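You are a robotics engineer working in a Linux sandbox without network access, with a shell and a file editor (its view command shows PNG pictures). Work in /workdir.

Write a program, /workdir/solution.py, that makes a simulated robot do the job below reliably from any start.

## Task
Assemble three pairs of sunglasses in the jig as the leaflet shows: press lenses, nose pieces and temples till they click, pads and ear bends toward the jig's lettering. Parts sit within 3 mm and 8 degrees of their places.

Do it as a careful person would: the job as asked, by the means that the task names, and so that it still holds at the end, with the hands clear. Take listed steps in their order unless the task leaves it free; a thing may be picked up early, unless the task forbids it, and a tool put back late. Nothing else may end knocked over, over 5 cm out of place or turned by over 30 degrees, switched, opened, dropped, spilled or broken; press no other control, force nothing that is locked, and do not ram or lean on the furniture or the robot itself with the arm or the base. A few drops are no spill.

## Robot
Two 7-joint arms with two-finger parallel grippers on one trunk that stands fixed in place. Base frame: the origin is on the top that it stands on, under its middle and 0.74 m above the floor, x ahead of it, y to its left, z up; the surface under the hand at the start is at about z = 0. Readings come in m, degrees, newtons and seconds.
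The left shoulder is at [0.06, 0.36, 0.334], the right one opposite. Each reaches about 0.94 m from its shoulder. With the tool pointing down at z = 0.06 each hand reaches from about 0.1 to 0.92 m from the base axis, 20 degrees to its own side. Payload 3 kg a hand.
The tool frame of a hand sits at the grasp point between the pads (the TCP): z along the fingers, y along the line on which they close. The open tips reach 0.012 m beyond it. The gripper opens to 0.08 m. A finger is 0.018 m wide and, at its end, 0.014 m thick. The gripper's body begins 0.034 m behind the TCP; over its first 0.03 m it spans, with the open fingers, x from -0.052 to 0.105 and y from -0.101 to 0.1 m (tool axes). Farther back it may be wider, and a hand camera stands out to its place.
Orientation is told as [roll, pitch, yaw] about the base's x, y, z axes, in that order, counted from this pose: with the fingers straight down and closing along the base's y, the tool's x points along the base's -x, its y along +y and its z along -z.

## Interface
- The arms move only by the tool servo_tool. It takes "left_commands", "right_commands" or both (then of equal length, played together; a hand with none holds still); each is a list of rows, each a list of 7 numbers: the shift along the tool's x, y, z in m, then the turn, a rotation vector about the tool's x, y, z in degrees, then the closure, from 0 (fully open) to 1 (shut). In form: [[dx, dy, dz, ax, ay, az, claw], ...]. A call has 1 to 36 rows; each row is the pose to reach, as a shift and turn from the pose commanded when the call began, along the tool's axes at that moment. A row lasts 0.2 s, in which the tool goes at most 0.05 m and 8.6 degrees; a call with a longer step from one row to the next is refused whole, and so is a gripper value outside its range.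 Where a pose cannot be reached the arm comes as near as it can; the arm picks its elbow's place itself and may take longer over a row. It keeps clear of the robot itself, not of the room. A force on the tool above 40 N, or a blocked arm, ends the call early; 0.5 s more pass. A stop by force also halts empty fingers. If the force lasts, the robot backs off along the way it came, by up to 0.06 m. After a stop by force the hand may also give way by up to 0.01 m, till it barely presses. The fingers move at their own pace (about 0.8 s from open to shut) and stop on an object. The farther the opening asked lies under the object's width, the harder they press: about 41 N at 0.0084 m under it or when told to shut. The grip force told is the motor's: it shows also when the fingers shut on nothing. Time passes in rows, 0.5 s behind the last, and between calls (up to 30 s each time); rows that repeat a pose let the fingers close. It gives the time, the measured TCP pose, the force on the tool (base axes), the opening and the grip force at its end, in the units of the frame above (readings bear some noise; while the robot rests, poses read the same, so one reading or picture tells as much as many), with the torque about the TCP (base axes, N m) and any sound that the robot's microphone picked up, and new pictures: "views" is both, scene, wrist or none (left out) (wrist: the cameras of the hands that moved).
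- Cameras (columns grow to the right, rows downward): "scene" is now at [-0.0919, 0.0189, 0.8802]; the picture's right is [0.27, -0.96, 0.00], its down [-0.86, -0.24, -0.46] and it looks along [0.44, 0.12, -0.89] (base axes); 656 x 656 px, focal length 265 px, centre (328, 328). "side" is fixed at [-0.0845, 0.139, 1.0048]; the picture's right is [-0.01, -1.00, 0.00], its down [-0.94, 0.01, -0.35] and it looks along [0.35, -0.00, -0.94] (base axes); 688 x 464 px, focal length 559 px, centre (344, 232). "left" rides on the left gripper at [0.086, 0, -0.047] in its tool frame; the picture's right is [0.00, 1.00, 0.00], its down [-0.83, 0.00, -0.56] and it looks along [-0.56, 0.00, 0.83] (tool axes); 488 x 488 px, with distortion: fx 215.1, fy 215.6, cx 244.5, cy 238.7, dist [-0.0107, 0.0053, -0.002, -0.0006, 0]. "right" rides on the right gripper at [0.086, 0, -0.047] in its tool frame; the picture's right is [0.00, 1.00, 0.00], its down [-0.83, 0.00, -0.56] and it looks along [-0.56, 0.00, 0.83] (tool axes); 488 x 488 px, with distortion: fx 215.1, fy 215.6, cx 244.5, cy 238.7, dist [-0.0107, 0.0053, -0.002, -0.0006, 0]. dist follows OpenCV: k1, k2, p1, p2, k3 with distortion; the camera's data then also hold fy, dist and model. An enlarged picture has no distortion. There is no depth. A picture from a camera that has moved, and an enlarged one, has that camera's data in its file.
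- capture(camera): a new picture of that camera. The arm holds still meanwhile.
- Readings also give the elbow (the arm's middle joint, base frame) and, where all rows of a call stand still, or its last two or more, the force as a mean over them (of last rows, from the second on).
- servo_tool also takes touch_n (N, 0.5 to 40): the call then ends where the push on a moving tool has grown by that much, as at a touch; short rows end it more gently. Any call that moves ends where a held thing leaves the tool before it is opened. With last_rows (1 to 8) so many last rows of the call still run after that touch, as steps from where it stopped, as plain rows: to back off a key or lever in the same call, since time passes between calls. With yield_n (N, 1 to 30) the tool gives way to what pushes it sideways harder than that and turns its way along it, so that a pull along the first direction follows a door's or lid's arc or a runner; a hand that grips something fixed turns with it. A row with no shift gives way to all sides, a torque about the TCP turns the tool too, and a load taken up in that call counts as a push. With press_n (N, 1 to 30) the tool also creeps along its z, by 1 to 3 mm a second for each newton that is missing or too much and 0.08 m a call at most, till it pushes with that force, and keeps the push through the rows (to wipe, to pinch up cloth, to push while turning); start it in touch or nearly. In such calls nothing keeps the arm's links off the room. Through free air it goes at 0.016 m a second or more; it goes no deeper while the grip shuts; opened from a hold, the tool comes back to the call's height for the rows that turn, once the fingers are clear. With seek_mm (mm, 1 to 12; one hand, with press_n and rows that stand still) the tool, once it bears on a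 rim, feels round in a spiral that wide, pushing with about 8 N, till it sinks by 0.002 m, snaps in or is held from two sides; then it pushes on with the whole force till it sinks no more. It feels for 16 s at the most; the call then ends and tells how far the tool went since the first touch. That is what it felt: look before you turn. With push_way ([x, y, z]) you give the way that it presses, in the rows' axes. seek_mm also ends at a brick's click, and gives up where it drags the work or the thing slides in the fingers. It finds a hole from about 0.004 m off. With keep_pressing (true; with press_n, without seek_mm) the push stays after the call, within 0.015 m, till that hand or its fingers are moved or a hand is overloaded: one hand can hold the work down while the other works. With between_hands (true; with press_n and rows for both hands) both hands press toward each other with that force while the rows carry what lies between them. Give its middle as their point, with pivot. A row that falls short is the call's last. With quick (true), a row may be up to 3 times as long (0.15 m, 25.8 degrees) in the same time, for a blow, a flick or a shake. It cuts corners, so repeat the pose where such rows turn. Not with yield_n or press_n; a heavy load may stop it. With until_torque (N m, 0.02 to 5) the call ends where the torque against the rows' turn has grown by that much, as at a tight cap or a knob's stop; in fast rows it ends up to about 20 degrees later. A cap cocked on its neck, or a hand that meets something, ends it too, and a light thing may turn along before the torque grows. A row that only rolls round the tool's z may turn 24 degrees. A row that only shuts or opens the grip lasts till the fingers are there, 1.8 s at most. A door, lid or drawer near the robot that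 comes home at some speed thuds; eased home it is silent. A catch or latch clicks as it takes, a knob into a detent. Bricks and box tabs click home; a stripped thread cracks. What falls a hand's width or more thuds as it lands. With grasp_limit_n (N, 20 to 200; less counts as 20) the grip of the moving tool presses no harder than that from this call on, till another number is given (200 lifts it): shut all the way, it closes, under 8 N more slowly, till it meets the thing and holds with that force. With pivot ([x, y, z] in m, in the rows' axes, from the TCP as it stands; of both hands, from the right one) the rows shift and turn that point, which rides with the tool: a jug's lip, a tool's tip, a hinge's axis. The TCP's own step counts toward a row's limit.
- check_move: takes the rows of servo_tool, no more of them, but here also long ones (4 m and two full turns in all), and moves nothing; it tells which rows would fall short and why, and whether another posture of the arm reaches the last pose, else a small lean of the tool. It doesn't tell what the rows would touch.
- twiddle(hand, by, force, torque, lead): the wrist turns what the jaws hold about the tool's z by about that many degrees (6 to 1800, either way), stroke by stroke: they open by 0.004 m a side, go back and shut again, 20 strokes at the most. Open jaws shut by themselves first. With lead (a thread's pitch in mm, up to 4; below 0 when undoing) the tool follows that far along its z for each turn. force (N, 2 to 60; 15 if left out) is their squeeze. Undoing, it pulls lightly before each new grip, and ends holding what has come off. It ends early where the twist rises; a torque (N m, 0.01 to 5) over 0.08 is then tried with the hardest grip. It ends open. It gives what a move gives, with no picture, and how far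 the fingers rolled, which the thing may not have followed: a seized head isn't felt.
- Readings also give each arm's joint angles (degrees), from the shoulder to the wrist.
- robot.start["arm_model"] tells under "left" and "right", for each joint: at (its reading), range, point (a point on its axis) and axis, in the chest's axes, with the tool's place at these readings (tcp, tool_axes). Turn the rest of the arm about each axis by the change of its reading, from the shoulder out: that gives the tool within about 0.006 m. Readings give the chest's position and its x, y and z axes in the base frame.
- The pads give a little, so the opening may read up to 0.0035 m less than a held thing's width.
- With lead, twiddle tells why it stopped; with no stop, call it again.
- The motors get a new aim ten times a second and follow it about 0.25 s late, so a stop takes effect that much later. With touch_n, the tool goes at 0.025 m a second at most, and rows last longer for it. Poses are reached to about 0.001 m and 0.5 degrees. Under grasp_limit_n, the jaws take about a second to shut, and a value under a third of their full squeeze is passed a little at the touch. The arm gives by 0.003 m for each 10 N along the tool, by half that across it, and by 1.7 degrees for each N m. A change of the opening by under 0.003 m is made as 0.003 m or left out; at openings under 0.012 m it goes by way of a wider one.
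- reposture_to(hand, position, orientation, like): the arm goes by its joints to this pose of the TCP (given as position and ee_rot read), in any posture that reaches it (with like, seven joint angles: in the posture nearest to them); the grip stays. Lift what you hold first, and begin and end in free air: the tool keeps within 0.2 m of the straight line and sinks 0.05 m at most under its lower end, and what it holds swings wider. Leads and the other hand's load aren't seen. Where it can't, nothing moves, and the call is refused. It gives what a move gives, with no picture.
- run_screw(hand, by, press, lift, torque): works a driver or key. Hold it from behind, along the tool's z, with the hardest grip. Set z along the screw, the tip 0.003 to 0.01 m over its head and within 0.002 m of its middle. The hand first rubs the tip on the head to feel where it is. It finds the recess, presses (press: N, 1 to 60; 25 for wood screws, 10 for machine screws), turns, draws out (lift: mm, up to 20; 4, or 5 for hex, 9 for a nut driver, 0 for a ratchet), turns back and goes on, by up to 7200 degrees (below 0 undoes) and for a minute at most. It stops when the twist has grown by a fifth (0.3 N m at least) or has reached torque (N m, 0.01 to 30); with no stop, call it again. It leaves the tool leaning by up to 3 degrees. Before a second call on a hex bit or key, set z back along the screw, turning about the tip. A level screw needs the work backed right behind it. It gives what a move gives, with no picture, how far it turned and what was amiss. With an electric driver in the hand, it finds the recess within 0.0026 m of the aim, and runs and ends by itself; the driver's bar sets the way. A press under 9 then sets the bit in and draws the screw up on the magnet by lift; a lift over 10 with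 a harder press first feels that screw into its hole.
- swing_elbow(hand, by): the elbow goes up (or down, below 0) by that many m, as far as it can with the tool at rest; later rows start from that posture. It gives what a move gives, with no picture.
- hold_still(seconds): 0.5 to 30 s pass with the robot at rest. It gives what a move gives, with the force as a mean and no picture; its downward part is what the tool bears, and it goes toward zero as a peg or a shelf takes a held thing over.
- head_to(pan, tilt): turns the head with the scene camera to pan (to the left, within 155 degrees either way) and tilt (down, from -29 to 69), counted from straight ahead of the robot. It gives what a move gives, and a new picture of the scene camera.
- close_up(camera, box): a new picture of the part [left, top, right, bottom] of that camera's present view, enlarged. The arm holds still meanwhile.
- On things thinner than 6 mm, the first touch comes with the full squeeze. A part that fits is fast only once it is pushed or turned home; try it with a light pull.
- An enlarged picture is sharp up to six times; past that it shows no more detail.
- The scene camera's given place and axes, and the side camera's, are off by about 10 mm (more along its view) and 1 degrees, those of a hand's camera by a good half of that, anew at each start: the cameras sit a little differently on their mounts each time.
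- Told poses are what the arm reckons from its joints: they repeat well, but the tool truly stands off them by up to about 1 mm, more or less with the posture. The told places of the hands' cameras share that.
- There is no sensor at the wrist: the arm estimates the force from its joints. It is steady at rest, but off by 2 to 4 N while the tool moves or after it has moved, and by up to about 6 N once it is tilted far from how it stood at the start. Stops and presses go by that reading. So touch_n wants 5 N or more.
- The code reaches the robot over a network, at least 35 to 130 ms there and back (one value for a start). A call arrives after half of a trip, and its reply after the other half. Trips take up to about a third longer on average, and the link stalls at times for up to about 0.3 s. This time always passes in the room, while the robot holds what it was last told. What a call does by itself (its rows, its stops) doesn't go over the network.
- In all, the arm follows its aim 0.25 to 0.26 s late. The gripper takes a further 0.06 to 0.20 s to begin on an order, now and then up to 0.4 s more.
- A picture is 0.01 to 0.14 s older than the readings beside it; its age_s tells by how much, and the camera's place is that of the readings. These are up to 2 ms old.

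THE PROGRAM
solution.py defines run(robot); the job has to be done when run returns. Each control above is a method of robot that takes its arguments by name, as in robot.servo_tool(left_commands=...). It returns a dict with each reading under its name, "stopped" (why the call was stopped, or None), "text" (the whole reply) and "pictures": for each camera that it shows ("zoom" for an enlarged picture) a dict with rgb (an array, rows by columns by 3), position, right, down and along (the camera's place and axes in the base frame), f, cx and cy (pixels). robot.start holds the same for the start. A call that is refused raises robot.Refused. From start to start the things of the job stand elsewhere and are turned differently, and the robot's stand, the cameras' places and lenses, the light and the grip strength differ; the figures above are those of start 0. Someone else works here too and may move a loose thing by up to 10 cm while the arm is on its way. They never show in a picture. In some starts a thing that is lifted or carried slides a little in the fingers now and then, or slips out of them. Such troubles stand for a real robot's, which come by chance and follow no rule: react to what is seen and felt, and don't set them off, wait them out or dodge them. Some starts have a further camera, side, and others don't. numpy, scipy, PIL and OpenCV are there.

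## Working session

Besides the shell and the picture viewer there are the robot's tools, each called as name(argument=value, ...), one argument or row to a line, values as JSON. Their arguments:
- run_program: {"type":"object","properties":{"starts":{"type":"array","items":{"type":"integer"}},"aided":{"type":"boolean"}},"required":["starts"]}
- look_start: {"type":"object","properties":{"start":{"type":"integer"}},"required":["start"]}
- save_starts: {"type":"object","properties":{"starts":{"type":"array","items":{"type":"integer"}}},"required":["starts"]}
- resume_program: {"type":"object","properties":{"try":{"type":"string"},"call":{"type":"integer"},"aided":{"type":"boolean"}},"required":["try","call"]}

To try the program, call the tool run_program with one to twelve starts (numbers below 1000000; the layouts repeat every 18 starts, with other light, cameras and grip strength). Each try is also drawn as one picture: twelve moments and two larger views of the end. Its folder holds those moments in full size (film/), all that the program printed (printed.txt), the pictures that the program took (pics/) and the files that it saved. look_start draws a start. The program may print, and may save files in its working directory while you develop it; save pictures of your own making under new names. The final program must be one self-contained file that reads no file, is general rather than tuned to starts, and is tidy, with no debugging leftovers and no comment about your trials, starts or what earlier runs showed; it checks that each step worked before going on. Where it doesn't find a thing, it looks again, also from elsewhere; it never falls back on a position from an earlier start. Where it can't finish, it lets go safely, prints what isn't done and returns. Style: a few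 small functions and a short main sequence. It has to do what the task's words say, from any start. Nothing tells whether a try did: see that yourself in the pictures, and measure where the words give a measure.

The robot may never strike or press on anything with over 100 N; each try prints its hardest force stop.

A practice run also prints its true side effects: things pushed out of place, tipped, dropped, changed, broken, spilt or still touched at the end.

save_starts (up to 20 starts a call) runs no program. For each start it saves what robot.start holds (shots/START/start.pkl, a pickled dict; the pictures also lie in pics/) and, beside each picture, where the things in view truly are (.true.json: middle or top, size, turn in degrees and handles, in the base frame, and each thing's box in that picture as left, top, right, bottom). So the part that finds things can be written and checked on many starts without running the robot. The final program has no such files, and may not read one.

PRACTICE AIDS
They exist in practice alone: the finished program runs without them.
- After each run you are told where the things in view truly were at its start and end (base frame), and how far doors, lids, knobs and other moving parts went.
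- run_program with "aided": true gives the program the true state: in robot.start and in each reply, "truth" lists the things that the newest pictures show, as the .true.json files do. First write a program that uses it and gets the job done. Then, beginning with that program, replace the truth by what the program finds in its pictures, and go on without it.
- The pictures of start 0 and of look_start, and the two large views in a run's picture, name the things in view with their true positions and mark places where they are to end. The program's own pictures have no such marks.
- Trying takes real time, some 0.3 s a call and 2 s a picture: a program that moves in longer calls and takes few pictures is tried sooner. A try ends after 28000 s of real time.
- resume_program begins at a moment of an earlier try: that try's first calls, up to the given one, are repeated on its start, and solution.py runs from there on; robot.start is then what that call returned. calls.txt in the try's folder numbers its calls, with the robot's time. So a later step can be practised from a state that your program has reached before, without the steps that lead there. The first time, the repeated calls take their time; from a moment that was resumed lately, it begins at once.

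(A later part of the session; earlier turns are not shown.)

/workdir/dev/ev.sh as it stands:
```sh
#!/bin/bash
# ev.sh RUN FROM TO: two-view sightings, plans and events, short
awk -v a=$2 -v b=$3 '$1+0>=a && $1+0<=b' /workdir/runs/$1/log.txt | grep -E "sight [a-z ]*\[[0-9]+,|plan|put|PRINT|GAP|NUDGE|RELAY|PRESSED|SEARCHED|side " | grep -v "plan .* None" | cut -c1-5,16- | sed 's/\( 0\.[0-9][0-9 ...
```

run_program(
  starts=[37,40,42,36,38,39,59,67,71,65,70,73],
  aided=true,
)

```text
start 37: the program ran to its end; ended at 2044 s after 1015 calls; force stops 1, the hardest at 45 N; side effects: none; picture: runs/037_start37/film.png
truly, at the start (base frame, m): black sunglass front middle [0.397, 0.026, 0.022], turned -68.0 degrees; red sunglass front middle [0.205, 0.12, 0.006], turned 100.0 degrees; cream sunglass front middle [0.225, 0.375, 0.009], turned -94.0 degrees; square green lens middle [0.301, -0.147, 0.024], turned -92.0 degrees; black click-in temple middle [0.385, 0.373, 0.078], turned -180.0 degrees; square green lens middle [0.292, -0.225, 0.023], turned -88.0 degrees; black click-in temple middle [0.345, 0.373, 0.078], turned -180.0 degrees; nose piece middle [0.199, -0.21, 0.005], turned -112.0 degrees; round brown lens middle [0.437, -0.14, 0.024], turned -90.0 degrees; red click-in temple middle [0.305, 0.373, 0.078], turned -180.0 degrees; round brown lens middle [0.427, -0.207, 0.024], turned -97.0 degrees; red click-in temple middle [0.265, 0.373, 0.078], turned -180.0 degrees; nose piece middle [0.499, -0.336, 0.005], turned 30.0 degrees; oval blue lens middle [0.365, -0.14, 0.024], turned -90.0 degrees; cream click-in temple middle [0.465, 0.373, 0.078], turned -180.0 degrees; oval blue lens middle [0.363, -0.21, 0.024], turned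 -83.0 degrees
truly, at the end (base frame, m): black sunglass front middle [0.437, 0.02, 0.019], turned -90.0 degrees; red sunglass front middle [0.365, 0.02, 0.019], turned -90.0 degrees; cream sunglass front middle [0.293, 0.02, 0.019], turned -90.0 degrees; square green lens middle [0.301, -0.147, 0.024], turned -92.0 degrees; black click-in temple middle [0.43, -0.046, 0.091], turned -90.0 degrees; square green lens middle [0.292, -0.225, 0.023], turned -88.0 degrees; black click-in temple middle [0.43, 0.088, 0.091], turned -93.0 degrees; nose piece middle [0.199, -0.21, 0.005], turned -112.0 degrees; round brown lens middle [0.437, -0.14, 0.024], turned -90.0 degrees; red click-in temple middle [0.358, -0.046, 0.091], turned -90.0 degrees; round brown lens middle [0.427, -0.207, 0.024], turned -97.0 degrees; red click-in temple middle [0.358, 0.087, 0.091], turned -91.0 degrees; nose piece middle [0.599, -0.319, 0.005], turned -1.0 degrees; oval blue lens middle [0.365, -0.14, 0.024], turned -90.0 degrees; cream click-in temple middle [0.286, -0.046, 0.091], turned -91.0 degrees; oval blue lens middle [0.363, -0.21, 0.024], turned -83.0 degrees
All three pairs are assembled.

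start 40: the program ran to its end; ended at 3837 s after 1760 calls; force stops 2, the hardest at 40 N; side effects: none; picture: runs/037_start40/film.png
truly, at the start (base frame, m): black sunglass front middle [0.187, 0.215, 0.006], turned 30.0 degrees; red sunglass front middle [0.246, 0.101, 0.016], turned -162.0 degrees; cream sunglass front middle [0.444, -0.028, 0.019], turned 4.0 degrees; square green lens middle [0.297, -0.134, 0.024], turned -91.0 degrees; black click-in temple middle [0.385, 0.373, 0.078], turned 180.0 degrees; square green lens middle [0.289, -0.215, 0.024], turned -92.0 degrees; black click-in temple middle [0.345, 0.373, 0.078], turned 180.0 degrees; nose piece middle [0.319, -0.273, 0.011], turned -121.0 degrees; round brown lens middle [0.437, -0.14, 0.024], turned -90.0 degrees; red click-in temple middle [0.305, 0.373, 0.078], turned 180.0 degrees; round brown lens middle [0.437, -0.212, 0.024], turned -90.0 degrees; red click-in temple middle [0.265, 0.373, 0.078], turned 180.0 degrees; nose piece middle [0.4, 0.051, 0.013], turned 179.0 degrees; oval blue lens middle [0.365, -0.14, 0.024], turned -90.0 degrees; cream click-in temple middle [0.465, 0.373, 0.078], turned 180.0 degrees; oval blue lens middle [0.365, -0.21, 0.024], turned -91.0 degrees
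truly, at the end (base frame, m): black sunglass front middle [0.437, 0.02, 0.019], turned -90.0 degrees; red sunglass front middle [0.365, 0.02, 0.019], turned -90.0 degrees; cream sunglass front middle [0.293, 0.02, 0.019], turned -90.0 degrees; square green lens middle [0.43, -0.008, 0.02], turned 170.0 degrees; black click-in temple middle [0.385, 0.373, 0.078], turned 180.0 degrees; square green lens middle [0.437, 0.053, 0.016], turned -90.0 degrees; black click-in temple middle [0.345, 0.373, 0.078], turned 180.0 degrees; nose piece middle [0.319, -0.273, 0.011], turned -121.0 degrees; round brown lens middle [0.365, -0.013, 0.016], turned -125.0 degrees; red click-in temple middle [0.305, 0.373, 0.078], turned 180.0 degrees; round brown lens middle [0.365, 0.053, 0.016], turned -91.0 degrees; red click-in temple middle [0.265, 0.373, 0.078], turned 180.0 degrees; nose piece middle [0.205, -0.039, 0.005], turned -161.0 degrees; oval blue lens middle [0.293, -0.013, 0.016], turned -90.0 degrees; cream click-in temple middle [0.465, 0.373, 0.078], turned 180.0 degrees; oval blue lens middle [0.293, 0.053, 0.016], turned 90.0 degrees
Stopped: gave up on a green lens.
Not done: green lens of the black pair

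start 42: the program ran to its end; ended at 1560 s after 776 calls; force stops 0; side effects: none; picture: runs/037_start42/film.png
truly, at the start (base frame, m): black sunglass front middle [0.165, 0.566, 0.006], turned -93.0 degrees; red sunglass front middle [0.359, 0.328, 0.024], turned -47.0 degrees; cream sunglass front middle [0.323, 0.147, 0.019], turned -33.0 degrees; square green lens middle [0.239, 0.015, 0.024], turned -86.0 degrees; black click-in temple middle [0.335, 0.523, 0.078], turned -180.0 degrees; square green lens middle [0.245, -0.053, 0.024], turned -92.0 degrees; black click-in temple middle [0.295, 0.523, 0.078], turned -180.0 degrees; nose piece middle [0.493, -0.152, 0.005], turned 148.0 degrees; round brown lens middle [0.387, 0.01, 0.024], turned -90.0 degrees; red click-in temple middle [0.255, 0.523, 0.078], turned -180.0 degrees; round brown lens middle [0.387, -0.062, 0.024], turned -90.0 degrees; red click-in temple middle [0.215, 0.523, 0.078], turned -180.0 degrees; nose piece middle [0.183, 0.141, 0.007], turned 66.0 degrees; oval blue lens middle [0.315, 0.01, 0.024], turned -90.0 degrees; cream click-in temple middle [0.415, 0.523, 0.078], turned -180.0 degrees; oval blue lens middle [0.315, -0.062, 0.024], turned -90.0 degrees
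truly, at the end (base frame, m): black sunglass front middle [0.387, 0.17, 0.019], turned -90.0 degrees; red sunglass front middle [0.315, 0.17, 0.019], turned -90.0 degrees; cream sunglass front middle [0.243, 0.17, 0.019], turned -90.0 degrees; square green lens middle [0.239, 0.015, 0.024], turned -85.0 degrees; black click-in temple middle [0.335, 0.523, 0.078], turned -180.0 degrees; square green lens middle [0.245, -0.053, 0.024], turned -92.0 degrees; black click-in temple middle [0.295, 0.523, 0.078], turned -180.0 degrees; nose piece middle [0.389, 0.17, 0.024], turned -90.0 degrees; round brown lens middle [0.387, 0.01, 0.024], turned -90.0 degrees; red click-in temple middle [0.255, 0.523, 0.078], turned -180.0 degrees; round brown lens middle [0.387, -0.062, 0.024], turned -90.0 degrees; red click-in temple middle [0.215, 0.523, 0.078], turned -180.0 degrees; nose piece middle [0.245, 0.17, 0.024], turned -96.0 degrees; oval blue lens middle [0.315, 0.008, 0.024], turned -90.0 degrees; cream click-in temple middle [0.415, 0.523, 0.078], turned -180.0 degrees; oval blue lens middle [0.315, -0.062, 0.024], turned -90.0 degrees
All three pairs are assembled.

start 36: the program ran to its end; ended at 2079 s after 1052 calls; force stops 4, the hardest at 46 N; side effects: none; picture: runs/037_start36/film.png
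truly, at the start (base frame, m): black sunglass front middle [0.489, 0.165, 0.011], turned 92.0 degrees; red sunglass front middle [0.39, 0.154, 0.022], turned -84.0 degrees; cream sunglass front middle [0.385, -0.006, 0.019], turned -36.0 degrees; square green lens middle [0.292, -0.149, 0.024], turned -89.0 degrees; black click-in temple middle [0.385, 0.373, 0.078], turned 180.0 degrees; square green lens middle [0.293, -0.212, 0.024], turned -90.0 degrees; black click-in temple middle [0.345, 0.373, 0.078], turned 180.0 degrees; nose piece middle [0.151, 0.03, 0.005], turned -77.0 degrees; round brown lens middle [0.437, -0.14, 0.024], turned -90.0 degrees; red click-in temple middle [0.305, 0.373, 0.078], turned 180.0 degrees; round brown lens middle [0.429, -0.205, 0.024], turned -87.0 degrees; red click-in temple middle [0.265, 0.373, 0.078], turned 180.0 degrees; nose piece middle [0.192, 0.089, 0.005], turned 111.0 degrees; oval blue lens middle [0.365, -0.14, 0.024], turned -90.0 degrees; cream click-in temple middle [0.465, 0.373, 0.078], turned 180.0 degrees; oval blue lens middle [0.364, -0.225, 0.023], turned -93.0 degrees
truly, at the end (base frame, m): black sunglass front middle [0.437, 0.02, 0.019], turned -90.0 degrees; red sunglass front middle [0.365, 0.02, 0.019], turned -90.0 degrees; cream sunglass front middle [0.293, 0.02, 0.019], turned -90.0 degrees; square green lens middle [0.292, -0.149, 0.024], turned -89.0 degrees; black click-in temple middle [0.385, 0.373, 0.078], turned 180.0 degrees; square green lens middle [0.293, -0.212, 0.024], turned -90.0 degrees; black click-in temple middle [0.345, 0.373, 0.078], turned 180.0 degrees; nose piece middle [0.44, 0.02, 0.024], turned -90.0 degrees; round brown lens middle [0.437, -0.14, 0.024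], turned -90.0 degrees; red click-in temple middle [0.305, 0.373, 0.078], turned 180.0 degrees; round brown lens middle [0.429, -0.205, 0.024], turned -87.0 degrees; red click-in temple middle [0.265, 0.373, 0.078], turned 180.0 degrees; nose piece middle [0.296, 0.019, 0.024], turned -89.0 degrees; oval blue lens middle [0.365, -0.14, 0.024], turned -90.0 degrees; cream click-in temple middle [0.465, 0.373, 0.078], turned 180.0 degrees; oval blue lens middle [0.364, -0.225, 0.023], turned -93.0 degrees
All three pairs are assembled.

start 38: the program ran to its end; ended at 1989 s after 1022 calls; force stops 3, the hardest at 40 N; side effects: none; picture: runs/037_start38/film.png
truly, at the start (base frame, m): black sunglass front middle [0.552, 0.309, 0.006], turned 143.0 degrees; red sunglass front middle [0.319, 0.097, 0.02], turned -82.0 degrees; cream sunglass front middle [0.436, 0.148, 0.024], turned -96.0 degrees; square green lens middle [0.298, -0.237, 0.024], turned -82.0 degrees; black click-in temple middle [0.385, 0.273, 0.078], turned -180.0 degrees; square green lens middle [0.293, -0.312, 0.024], turned -90.0 degrees; black click-in temple middle [0.345, 0.273, 0.078], turned -180.0 degrees; nose piece middle [0.3, -0.168, 0.013], turned -48.0 degrees; round brown lens middle [0.43, -0.247, 0.024], turned -84.0 degrees; red click-in temple middle [0.305, 0.273, 0.078], turned -180.0 degrees; round brown lens middle [0.434, -0.313, 0.024], turned -87.0 degrees; red click-in temple middle [0.265, 0.273, 0.078], turned -180.0 degrees; nose piece middle [0.281, -0.393, 0.014], turned 112.0 degrees; oval blue lens middle [0.365, -0.24, 0.024], turned -90.0 degrees; cream click-in temple middle [0.465, 0.273, 0.078], turned -180.0 degrees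; oval blue lens middle [0.361, -0.314, 0.024], turned -90.0 degrees
truly, at the end (base frame, m): black sunglass front middle [0.437, -0.08, 0.019], turned -90.0 degrees; red sunglass front middle [0.365, -0.08, 0.019], turned -90.0 degrees; cream sunglass front middle [0.293, -0.08, 0.019], turned -90.0 degrees; square green lens middle [0.437, -0.047, 0.016], turned -90.0 degrees; black click-in temple middle [0.385, 0.273, 0.078], turned -180.0 degrees; square green lens middle [0.437, -0.113, 0.016], turned -90.0 degrees; black click-in temple middle [0.345, 0.273, 0.078], turned -180.0 degrees; nose piece middle [0.199, -0.06, 0.005], turned -134.0 degrees; round brown lens middle [0.365, -0.047, 0.016], turned -164.0 degrees; red click-in temple middle [0.305, 0.273, 0.078], turned -180.0 degrees; round brown lens middle [0.365, -0.113, 0.016], turned -105.0 degrees; red click-in temple middle [0.265, 0.273, 0.078], turned -180.0 degrees; nose piece middle [0.281, -0.393, 0.014], turned 112.0 degrees; oval blue lens middle [0.293, -0.113, 0.016], turned -90.0 degrees; cream click-in temple middle [0.465, 0.273, 0.078], turned -180.0 degrees; oval blue lens middle [0.293, -0.047, 0.016], turned -89.0 degrees
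All three pairs are assembled.

start 39: the program ran to its end; ended at 3103 s after 1616 calls; force stops 5, the hardest at 44 N; side effects: none; picture: runs/037_start39/film.png
truly, at the start (base frame, m): black sunglass front middle [0.26, 0.025, 0.012], turned -180.0 degrees; red sunglass front middle [0.28, -0.064, 0.019], turned -165.0 degrees; cream sunglass front middle [0.177, 0.204, 0.006], turned 105.0 degrees; square green lens middle [0.293, -0.24, 0.024], turned -90.0 degrees; black click-in temple middle [0.385, 0.273, 0.078], turned -180.0 degrees; square green lens middle [0.293, -0.312, 0.024], turned -90.0 degrees; black click-in temple middle [0.345, 0.273, 0.078], turned -180.0 degrees; nose piece middle [0.163, -0.165, 0.005], turned -71.0 degrees; round brown lens middle [0.437, -0.24, 0.024], turned -90.0 degrees; red click-in temple middle [0.305, 0.273, 0.078], turned -180.0 degrees; round brown lens middle [0.434, -0.319, 0.024], turned -89.0 degrees; red click-in temple middle [0.265, 0.273, 0.078], turned -180.0 degrees; nose piece middle [0.501, -0.193, 0.005], turned 49.0 degrees; oval blue lens middle [0.365, -0.24, 0.024], turned -90.0 degrees; cream click-in temple middle [0.465, 0.273, 0.078], turned -180.0 degrees; oval blue lens middle [0.36, -0.316, 0.024], turned -93.0 degrees
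truly, at the end (base frame, m): black sunglass front middle [0.437, -0.08, 0.019], turned -90.0 degrees; red sunglass front middle [0.365, -0.08, 0.019], turned -90.0 degrees; cream sunglass front middle [0.293, -0.08, 0.019], turned -90.0 degrees; square green lens middle [0.293, -0.24, 0.024], turned -90.0 degrees; black click-in temple middle [0.385, 0.273, 0.078], turned -180.0 degrees; square green lens middle [0.293, -0.312, 0.024], turned -90.0 degrees; black click-in temple middle [0.345, 0.273, 0.078], turned -180.0 degrees; nose piece middle [0.44, -0.08, 0.024], turned -91.0 degrees; round brown lens middle [0.437, -0.24, 0.024], turned -90.0 degrees; red click-in temple middle [0.305, 0.273, 0.078], turned -180.0 degrees; round brown lens middle [0.433, -0.32, 0.024], turned -88.0 degrees; red click-in temple middle [0.265, 0.273, 0.078], turned -180.0 degrees; nose piece middle [0.295, -0.08, 0.024], turned -90.0 degrees; oval blue lens middle [0.365, -0.24, 0.024], turned -90.0 degrees; cream click-in temple middle [0.465, 0.273, 0.078], turned -180.0 degrees; oval blue lens middle [0.36, -0.316, 0.024], turned -93.0 degrees
All three pairs are assembled.

start 59: the program ran to its end; ended at 3322 s after 1674 calls; force stops 2, the hardest at 40 N; side effects: none; picture: runs/037_start59/film.png
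truly, at the start (base frame, m): black sunglass front middle [0.123, -0.06, 0.006], turned -94.0 degrees; red sunglass front middle [0.241, -0.028, 0.023], turned -153.0 degrees; cream sunglass front middle [0.364, 0.159, 0.024], turned -164.0 degrees; square green lens middle [0.24, -0.246, 0.024], turned -84.0 degrees; black click-in temple middle [0.335, 0.273, 0.078], turned 180.0 degrees; square green lens middle [0.238, -0.339, 0.016], turned -87.0 degrees; black click-in temple middle [0.295, 0.273, 0.078], turned 180.0 degrees; nose piece middle [0.275, -0.445, 0.005], turned 23.0 degrees; round brown lens middle [0.387, -0.24, 0.024], turned -90.0 degrees; red click-in temple middle [0.255, 0.273, 0.078], turned 180.0 degrees; round brown lens middle [0.387, -0.305, 0.024], turned -89.0 degrees; red click-in temple middle [0.215, 0.273, 0.078], turned 180.0 degrees; nose piece middle [0.359, -0.486, 0.005], turned -6.0 degrees; oval blue lens middle [0.314, -0.243, 0.024], turned -90.0 degrees; cream click-in temple middle [0.415, 0.273, 0.078], turned 180.0 degrees; oval blue lens middle [0.315, -0.312, 0.024], turned -90.0 degrees
truly, at the end (base frame, m): black sunglass front middle [0.387, -0.08, 0.019], turned -90.0 degrees; red sunglass front middle [0.315, -0.08, 0.019], turned -90.0 degrees; cream sunglass front middle [0.516, 0.173, 0.006], turned -122.0 degrees; square green lens middle [0.387, -0.113, 0.016], turned -90.0 degrees; black click-in temple middle [0.381, -0.014, 0.091], turned -89.0 degrees; square green lens middle [0.387, -0.047, 0.016], turned -90.0 degrees; black click-in temple middle [0.381, -0.146, 0.091], turned -89.0 degrees; nose piece middle [0.518, 0.172, 0.011], turned -123.0 degrees; round brown lens middle [0.315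, -0.047, 0.016], turned -134.0 degrees; red click-in temple middle [0.309, -0.014, 0.091], turned -90.0 degrees; round brown lens middle [0.315, -0.113, 0.016], turned -88.0 degrees; red click-in temple middle [0.309, -0.147, 0.091], turned -90.0 degrees; nose piece middle [0.318, -0.08, 0.024], turned -89.0 degrees; oval blue lens middle [0.533, 0.201, 0.003], turned -122.0 degrees; cream click-in temple middle [0.545, 0.233, 0.078], turned -121.0 degrees; oval blue lens middle [0.498, 0.145, 0.003], turned -123.0 degrees
Stopped: gave up on a cream temple.
Not done: cream temple of the cream pair

start 67: the program ran to its end; ended at 1838 s after 1007 calls; force stops 1, the hardest at 40 N; side effects: none; picture: runs/037_start67/film.png
truly, at the start (base frame, m): black sunglass front middle [0.169, 0.586, 0.006], turned -131.0 degrees; red sunglass front middle [0.203, 0.203, 0.011], turned -25.0 degrees; cream sunglass front middle [0.362, 0.198, 0.023], turned -118.0 degrees; square green lens middle [0.293, 0.06, 0.024], turned -90.0 degrees; black click-in temple middle [0.385, 0.573, 0.078], turned 180.0 degrees; square green lens middle [0.292, -0.039, 0.018], turned -92.0 degrees; black click-in temple middle [0.345, 0.573, 0.078], turned 180.0 degrees; nose piece middle [0.275, 0.166, 0.017], turned -64.0 degrees; round brown lens middle [0.437, 0.06, 0.024], turned -90.0 degrees; red click-in temple middle [0.305, 0.573, 0.078], turned 180.0 degrees; round brown lens middle [0.43, -0.013, 0.024], turned -88.0 degrees; red click-in temple middle [0.265, 0.573, 0.078], turned 180.0 degrees; nose piece middle [0.202, 0.016, 0.005], turned -15.0 degrees; oval blue lens middle [0.368, 0.053, 0.024], turned -86.0 degrees; cream click-in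 temple middle [0.465, 0.573, 0.078], turned 180.0 degrees; oval blue lens middle [0.366, -0.018, 0.024], turned -82.0 degrees
truly, at the end (base frame, m): black sunglass front middle [0.437, 0.22, 0.019], turned -90.0 degrees; red sunglass front middle [0.365, 0.22, 0.019], turned -90.0 degrees; cream sunglass front middle [0.293, 0.22, 0.019], turned -90.0 degrees; square green lens middle [0.437, 0.187, 0.016], turned -90.0 degrees; black click-in temple middle [0.431, 0.286, 0.091], turned -90.0 degrees; square green lens middle [0.437, 0.253, 0.016], turned -90.0 degrees; black click-in temple middle [0.431, 0.154, 0.091], turned -91.0 degrees; nose piece middle [0.368, 0.22, 0.024], turned -95.0 degrees; round brown lens middle [0.365, 0.187, 0.016], turned -112.0 degrees; red click-in temple middle [0.359, 0.286, 0.091], turned -91.0 degrees; round brown lens middle [0.365, 0.253, 0.016], turned -111.0 degrees; red click-in temple middle [0.358, 0.153, 0.091], turned -91.0 degrees; nose piece middle [0.296, 0.22, 0.024], turned -91.0 degrees; oval blue lens middle [0.293, 0.187, 0.016], turned -90.0 degrees; cream click-in temple middle [0.286, 0.286, 0.091], turned -91.0 degrees; oval blue lens middle [0.293, 0.253, 0.016], turned -89.0 degrees
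All three pairs are assembled.

start 71: the program ran to its end; ended at 3174 s after 1699 calls; force stops 5, the hardest at 48 N; side effects: none; picture: runs/037_start71/film.png
truly, at the start (base frame, m): black sunglass front middle [0.233, -0.089, 0.014], turned 3.0 degrees; red sunglass front middle [0.375, 0.114, 0.024], turned 160.0 degrees; cream sunglass front middle [0.273, 0.362, 0.006], turned -178.0 degrees; square green lens middle [0.293, -0.24, 0.024], turned -90.0 degrees; black click-in temple middle [0.385, 0.273, 0.078], turned -180.0 degrees; square green lens middle [0.291, -0.325, 0.023], turned -89.0 degrees; black click-in temple middle [0.345, 0.273, 0.078], turned -180.0 degrees; nose piece middle [0.362, -0.104, 0.018], turned 82.0 degrees; round brown lens middle [0.437, -0.24, 0.024], turned -90.0 degrees; red click-in temple middle [0.305, 0.273, 0.078], turned -180.0 degrees; round brown lens middle [0.43, -0.308, 0.024], turned -90.0 degrees; red click-in temple middle [0.265, 0.273, 0.078], turned -180.0 degrees; nose piece middle [0.507, -0.22, 0.005], turned -19.0 degrees; oval blue lens middle [0.362, -0.237, 0.024], turned -91.0 degrees; cream click-in temple middle [0.465, 0.273, 0.078], turned -180.0 degrees; oval blue lens middle [0.364, -0.307, 0.024], turned -93.0 degrees
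truly, at the end (base frame, m): black sunglass front middle [0.437, -0.08, 0.019], turned -90.0 degrees; red sunglass front middle [0.365, -0.08, 0.019], turned -90.0 degrees; cream sunglass front middle [0.293, -0.08, 0.019], turned -90.0 degrees; square green lens middle [0.437, -0.113, 0.016], turned -91.0 degrees; black click-in temple middle [0.431, -0.013, 0.091], turned -90.0 degrees; square green lens middle [0.437, -0.047, 0.016], turned 90.0 degrees; black click-in temple middle [0.43, -0.146, 0.091], turned -90.0 degrees; nose piece middle [0.296, -0.08, 0.024], turned -90.0 degrees; round brown lens middle [0.365, -0.113, 0.016], turned -80.0 degrees; red click-in temple middle [0.359, -0.013, 0.091], turned -91.0 degrees; round brown lens middle [0.365, -0.047, 0.016], turned -88.0 degrees; red click-in temple middle [0.358, -0.146, 0.091], turned -90.0 degrees; nose piece middle [0.44, -0.08, 0.024], turned -90.0 degrees; oval blue lens middle [0.293, -0.113, 0.016], turned -90.0 degrees; cream click-in temple middle [0.287, -0.014, 0.091], turned -90.0 degrees; oval blue lens middle [0.293, -0.047, 0.016], turned -91.0 degrees
All three pairs are assembled.

start 65: the program ran to its end; ended at 1956 s after 1027 calls; force stops 0; side effects: none; picture: runs/037_start65/film.png
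truly, at the start (base frame, m): black sunglass front middle [0.431, 0.078, 0.012], turned -180.0 degrees; red sunglass front middle [0.215, 0.016, 0.013], turned -163.0 degrees; cream sunglass front middle [0.245, 0.176, 0.011], turned 67.0 degrees; square green lens middle [0.293, -0.19, 0.024], turned -90.0 degrees; black click-in temple middle [0.385, 0.323, 0.078], turned -180.0 degrees; square green lens middle [0.299, -0.269, 0.024], turned -85.0 degrees; black click-in temple middle [0.345, 0.323, 0.078], turned -180.0 degrees; nose piece middle [0.404, -0.11, 0.013], turned -73.0 degrees; round brown lens middle [0.428, -0.192, 0.024], turned -90.0 degrees; red click-in temple middle [0.305, 0.323, 0.078], turned -180.0 degrees; round brown lens middle [0.438, -0.268, 0.024], turned -88.0 degrees; red click-in temple middle [0.265, 0.323, 0.078], turned -180.0 degrees; nose piece middle [0.285, -0.425, 0.005], turned 70.0 degrees; oval blue lens middle [0.365, -0.19, 0.024], turned -90.0 degrees; cream click-in temple middle [0.465, 0.323, 0.078], turned -180.0 degrees; oval blue lens middle [0.355, -0.27, 0.022], turned -77.0 degrees
truly, at the end (base frame, m): black sunglass front middle [0.437, -0.03, 0.019], turned -90.0 degrees; red sunglass front middle [0.365, -0.03, 0.019], turned -90.0 degrees; cream sunglass front middle [0.293, -0.03, 0.019], turned -90.0 degrees; square green lens middle [0.437, 0.003, 0.016], turned -90.0 degrees; black click-in temple middle [0.431, 0.037, 0.091], turned -90.0 degrees; square green lens middle [0.437, -0.063, 0.016], turned -90.0 degrees; black click-in temple middle [0.43, -0.096, 0.091], turned -91.0 degrees; nose piece middle [0.367, -0.03, 0.024], turned -91.0 degrees; round brown lens middle [0.365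, -0.063, 0.016], turned -113.0 degrees; red click-in temple middle [0.358, 0.037, 0.091], turned -91.0 degrees; round brown lens middle [0.365, 0.003, 0.016], turned -86.0 degrees; red click-in temple middle [0.358, -0.096, 0.091], turned -91.0 degrees; nose piece middle [0.296, -0.03, 0.024], turned -92.0 degrees; oval blue lens middle [0.293, -0.063, 0.016], turned -92.0 degrees; cream click-in temple middle [0.287, 0.036, 0.091], turned -91.0 degrees; oval blue lens middle [0.293, 0.003, 0.016], turned -90.0 degrees
All three pairs are assembled.

start 70: the program ran to its end; ended at 2185 s after 1204 calls; force stops 1, the hardest at 40 N; side effects: none; picture: runs/037_start70/film.png
truly, at the start (base frame, m): black sunglass front middle [0.332, -0.044, 0.022], turned 141.0 degrees; red sunglass front middle [0.43, 0.212, 0.024], turned -161.0 degrees; cream sunglass front middle [0.476, 0.063, 0.017], turned -53.0 degrees; square green lens middle [0.293, -0.19, 0.024], turned -90.0 degrees; black click-in temple middle [0.385, 0.323, 0.078], turned 180.0 degrees; square green lens middle [0.289, -0.267, 0.024], turned -87.0 degrees; black click-in temple middle [0.345, 0.323, 0.078], turned 180.0 degrees; nose piece middle [0.265, -0.344, 0.011], turned -91.0 degrees; round brown lens middle [0.428, -0.186, 0.024], turned -85.0 degrees; red click-in temple middle [0.305, 0.323, 0.078], turned 180.0 degrees; round brown lens middle [0.437, -0.262, 0.024], turned -90.0 degrees; red click-in temple middle [0.265, 0.323, 0.078], turned 180.0 degrees; nose piece middle [0.569, -0.283, 0.005], turned -135.0 degrees; oval blue lens middle [0.365, -0.19, 0.024], turned -90.0 degrees; cream click-in temple middle [0.465, 0.323, 0.078], turned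 180.0 degrees; oval blue lens middle [0.374, -0.253, 0.023], turned -75.0 degrees
truly, at the end (base frame, m): black sunglass front middle [0.437, -0.03, 0.019], turned -90.0 degrees; red sunglass front middle [0.365, -0.03, 0.019], turned -90.0 degrees; cream sunglass front middle [0.293, -0.03, 0.019], turned -90.0 degrees; square green lens middle [0.437, -0.063, 0.016], turned -90.0 degrees; black click-in temple middle [0.43, 0.037, 0.091], turned -90.0 degrees; square green lens middle [0.437, 0.003, 0.016], turned -90.0 degrees; black click-in temple middle [0.43, -0.096, 0.091], turned -90.0 degrees; nose piece middle [0.295, -0.03, 0.024], turned -88.0 degrees; round brown lens middle [0.365, -0.063, 0.016], turned -104.0 degrees; red click-in temple middle [0.358, 0.037, 0.091], turned -90.0 degrees; round brown lens middle [0.365, 0.003, 0.016], turned -110.0 degrees; red click-in temple middle [0.358, -0.096, 0.091], turned -90.0 degrees; nose piece middle [0.439, -0.03, 0.024], turned -90.0 degrees; oval blue lens middle [0.293, -0.063, 0.016], turned -90.0 degrees; cream click-in temple middle [0.286, 0.037, 0.091], turned -90.0 degrees; oval blue lens middle [0.293, 0.003, 0.016], turned 90.0 degrees
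All three pairs are assembled.

start 73: the program ran to its end; ended at 1522 s after 798 calls; force stops 1, the hardest at 40 N; side effects: none; picture: runs/037_start73/film.png
truly, at the start (base frame, m): black sunglass front middle [0.397, 0.026, 0.022], turned -68.0 degrees; red sunglass front middle [0.205, 0.12, 0.006], turned 100.0 degrees; cream sunglass front middle [0.225, 0.375, 0.009], turned -94.0 degrees; square green lens middle [0.301, -0.147, 0.024], turned -92.0 degrees; black click-in temple middle [0.385, 0.373, 0.078], turned -180.0 degrees; square green lens middle [0.292, -0.225, 0.023], turned -88.0 degrees; black click-in temple middle [0.345, 0.373, 0.078], turned -180.0 degrees; nose piece middle [0.199, -0.21, 0.005], turned -112.0 degrees; round brown lens middle [0.437, -0.14, 0.024], turned -90.0 degrees; red click-in temple middle [0.305, 0.373, 0.078], turned -180.0 degrees; round brown lens middle [0.427, -0.207, 0.024], turned -97.0 degrees; red click-in temple middle [0.265, 0.373, 0.078], turned -180.0 degrees; nose piece middle [0.499, -0.336, 0.005], turned 30.0 degrees; oval blue lens middle [0.365, -0.14, 0.024], turned -90.0 degrees; cream click-in temple middle [0.465, 0.373, 0.078], turned -180.0 degrees; oval blue lens middle [0.363, -0.21, 0.024], turned -83.0 degrees
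truly, at the end (base frame, m): black sunglass front middle [0.437, 0.02, 0.019], turned -90.0 degrees; red sunglass front middle [0.365, 0.02, 0.019], turned -90.0 degrees; cream sunglass front middle [0.293, 0.02, 0.019], turned -90.0 degrees; square green lens middle [0.437, -0.013, 0.016], turned -90.0 degrees; black click-in temple middle [0.431, 0.087, 0.091], turned -90.0 degrees; square green lens middle [0.437, 0.053, 0.016], turned 90.0 degrees; black click-in temple middle [0.431, -0.046, 0.091], turned -91.0 degrees; nose piece middle [0.368, 0.02, 0.024], turned -89.0 degrees; round brown lens middle [0.365, 0.053, 0.016], turned -169.0 degrees; red click-in temple middle [0.359, 0.087, 0.091], turned -91.0 degrees; round brown lens middle [0.365, -0.013, 0.016], turned -102.0 degrees; red click-in temple middle [0.358, -0.046, 0.091], turned -91.0 degrees; nose piece middle [0.296, 0.02, 0.024], turned -91.0 degrees; oval blue lens middle [0.293, 0.053, 0.016], turned -89.0 degrees; cream click-in temple middle [0.287, 0.086, 0.091], turned -90.0 degrees; oval blue lens middle [0.293, -0.013, 0.016], turned -90.0 degrees
All three pairs are assembled.
```

```bash
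cd /workdir && N=$(grep "WORK.*temple" runs/037_start59/log.txt | head -1 | awk '{print $1}'); dev/ev.sh 037_start59 $N 99999 | head -70; grep -c "slipped" runs/037_*/log.txt; grep FRONTS runs/037_*/log.txt | awk '{print $1,$2,$NF}' | tr '\n' ';' | sed 's/runs.037_start//g; s/.log.txt//g'
```

```text
 849 PRESSED N True
 849 plan cream temple left cost 0 open 22 pick [60 344 119][0 6 -90]
 861  goal [-64 -66 25][0 0 -0]
 873 GAP cream temple 6.9
 884 GAP cream temple 1.3
 893 plan cream temple left cost 0 open 22 pick [100 349 125][-0 3 89]
 902  goal [-64 66 25][0 0 -0]
 914 GAP cream temple 24.6
 932 GAP cream temple 22.8
 933 a cream temple does not go down.
 934  goal [230 344 5][0 60 135]
 954 sight cream temple [202, 203] 0.10 [51 232 46][111 -3 86]  tilt 0
 975 sight cream temple [211, 212] 0.04 [166 -89 14][85 -60 -179 ]  tilt 0
 979 sight cream temple [213, 214] 0.07 [187 -24 9][-92 -20 8]  tilt 0
 994 sight cream temple [220, 221] 0.03 [172 -126 0][79 -44 -169]  tilt 0
1011 sight cream temple [225, 226] 0.05 [-110 -133 -0][88 -0 95]  tilt 0
1019 sight cream temple [227, 228] 0.06 [-108 -98 0][160 77 160]  tilt 0
1039 sight cream temple [233, 234] 0.08 [-124 -307 -16 ][176 79 176]  tilt 0
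1049 sight cream temple [237, 238] 0.07 [97 -320 16][173 51 -5]  tilt 0
1055 SEARCHED missing ['cream temple']
1055 plan red temple right cost 0 open 22 pick [-103 346 119][-1 -15 90]
1066  goal [8 -66 25][0 0 -0]
1079 GAP red temple -1.2
1088 plan red temple right cost 0 open 22 pick [-61 350 124][-0 3 89]
1097  goal [8 66 25][0 0 -0]
1109 GAP red temple 0.9
1116 plan black temple right cost 0 open 22 pick [-20 346 118][-0 -6 89]
1125  goal [80 -66 25][-0 0 -0]
1137 GAP black temple -1.0
1145 plan black temple right cost 0 open 22 pick [20 350 124][0 3 90]
1154  goal [80 66 25][0 0 -0]
1166 GAP black temple 1.0
1190 sight cream temple [262, 263] 0.08 [-119 -450 0][22 89 22]  tilt 0
1209 sight cream temple [271, 272] 0.11 [170 -70 -0][-0 -78 87]  tilt 0
1213 sight cream temple [273, 274] 0.10 [180 -26 0][-48 -55 128]  tilt 0
1217 sight cream temple [275, 276] 0.15 [182 -47 -14][-38 -54 118]  tilt 0
1227 sight cream temple [280, 281] 0.16 [184 49 -0][-49 -62 132]  tilt 0
1235 sight cream temple [284, 285] 0.05 [-80 127 14][100 46 -166 ]  tilt 0
1241 sight cream temple [286, 287] 0.04 [-17 270 2][78 -47 15]  tilt 0
1248 sight cream temple [289, 290] 0.04 [91 128 4][57 -68 -146]  tilt 0
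1269 sight cream temple [296, 297] 0.09 [239 294 14][-169 75 75 ]  tilt 0
1274 sight cream temple [298, 299] 0.15 [162 167 -2][-102 45 -47]  tilt 0
1294 SEARCHED missing ['cream temple']
1294 a cream temple was not found.
1321 sight cream temple [314, 315] 0.11 [170 -66 0][-2 -77 89]  tilt 0
1332 sight cream temple [319, 320] 0.25 [181 -64 -9][-56 -63 139]  tilt 0
1347 sight cream temple [326, 327] 0.04 [-57 123 19][-118 67 -30]  tilt 0
1353 sight cream temple [328, 329] 0.03 [-58 128 1][72 74 162 ]  tilt 0
1359 sight cream temple [330, 331] 0.03 [-15 127 3 ][-77 -43 -14 ]  tilt 0
1365 sight cream temple [332, 333] 0.04 [9 126 14][-99 45 -14]  tilt 0
1373 sight cream temple [335, 336] 0.03 [84 124 11][-105 55 -19 ]  tilt 0
1378 sight cream temple [337, 338] 0.05 [87 263 18][-106 -77 -163]  tilt 0
1397 sight cream temple [344, 345] 0.13 [244 303 -6][7 -77 50]  tilt 0
1422 SEARCHED missing ['cream temple']
1422 a cream temple was not found.
1454 sight cream temple [363, 364] 0.06 [166 -127 12][64 -66 -156]  tilt 0
1459 sight cream temple [365, 366] 0.11 [178 -44 5][-24 -53 105]  tilt 0
1464 sight cream temple [367, 368] 0.09 [182 -199 -33][19 -54 -103]  tilt 0
1478 sight cream temple [374, 375] 0.04 [-78 126 10][100 45 -164 ]  tilt 1
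1485 sight cream temple [377, 378] 0.04 [85 268 28][173 78 84]  tilt 0
1504 sight cream temple [384, 385] 0.07 [108 137 3][-101 44 -62]  tilt 0
1509 sight cream temple [386, 387] 0.17 [175 181 1][-101 45 -45]  tilt 0
1531 SEARCHED missing ['cream temple']
1531 a cream temple was not found.
1549 sight cream temple [397, 398] 0.03 [-348 -361 10][92 57 41]  tilt 0
1581 sight cream temple [412, 413] 0.04 [-78 126 10][101 45 -163 ]  tilt 0
1585 sight cream temple [414, 415] 0.05 [-12 128 13][-85 -73 -4]  tilt 0
1590 sight cream temple [416, 417] 0.03 [-53 131 6][70 -70 -159 ]  tilt 0
1596 sight cream temple [418, 419] 0.04 [-51 129 3 ][79 -43 -168]  tilt 0
1604 sight cream temple [421, 422] 0.04 [61 125 18][97 56 -171]  tilt 0
runs/037_start36/log.txt:3
runs/037_start37/log.txt:6
runs/037_start38/log.txt:3
runs/037_start39/log.txt:3
runs/037_start40/log.txt:3
runs/037_start42/log.txt:6
runs/037_start59/log.txt:0
runs/037_start65/log.txt:0
runs/037_start67/log.txt:2
runs/037_start70/log.txt:0
runs/037_start71/log.txt:0
runs/037_start73/log.txt:0
36: 722 3;36: 921 3;36:1050 2072 3;37: 856 3;37:1013 2037 3;38: 726 3;38: 805 2;38: 874 2;38:1020 1982 3;39:1217 2339 3;39:1292 2487 3;39:1465 2808 3;39:1614 3094 3;40: 771 3;40: 801 2;40:1063 2254 3;40:1201 2583 3;40:1352 2943 3;40:1553 3354 3;40:1612 3524 3;40:1758 3830 3;42: 501 3;42: 567 3;42: 774 3;59: 506 3;59: 597 3;65:1025 1948 3;67:1005 1830 3;70: 793 2;70: 939 2;70:1202 2178 3;71: 747 3;71:1697 3166 3;73: 796 3;
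```

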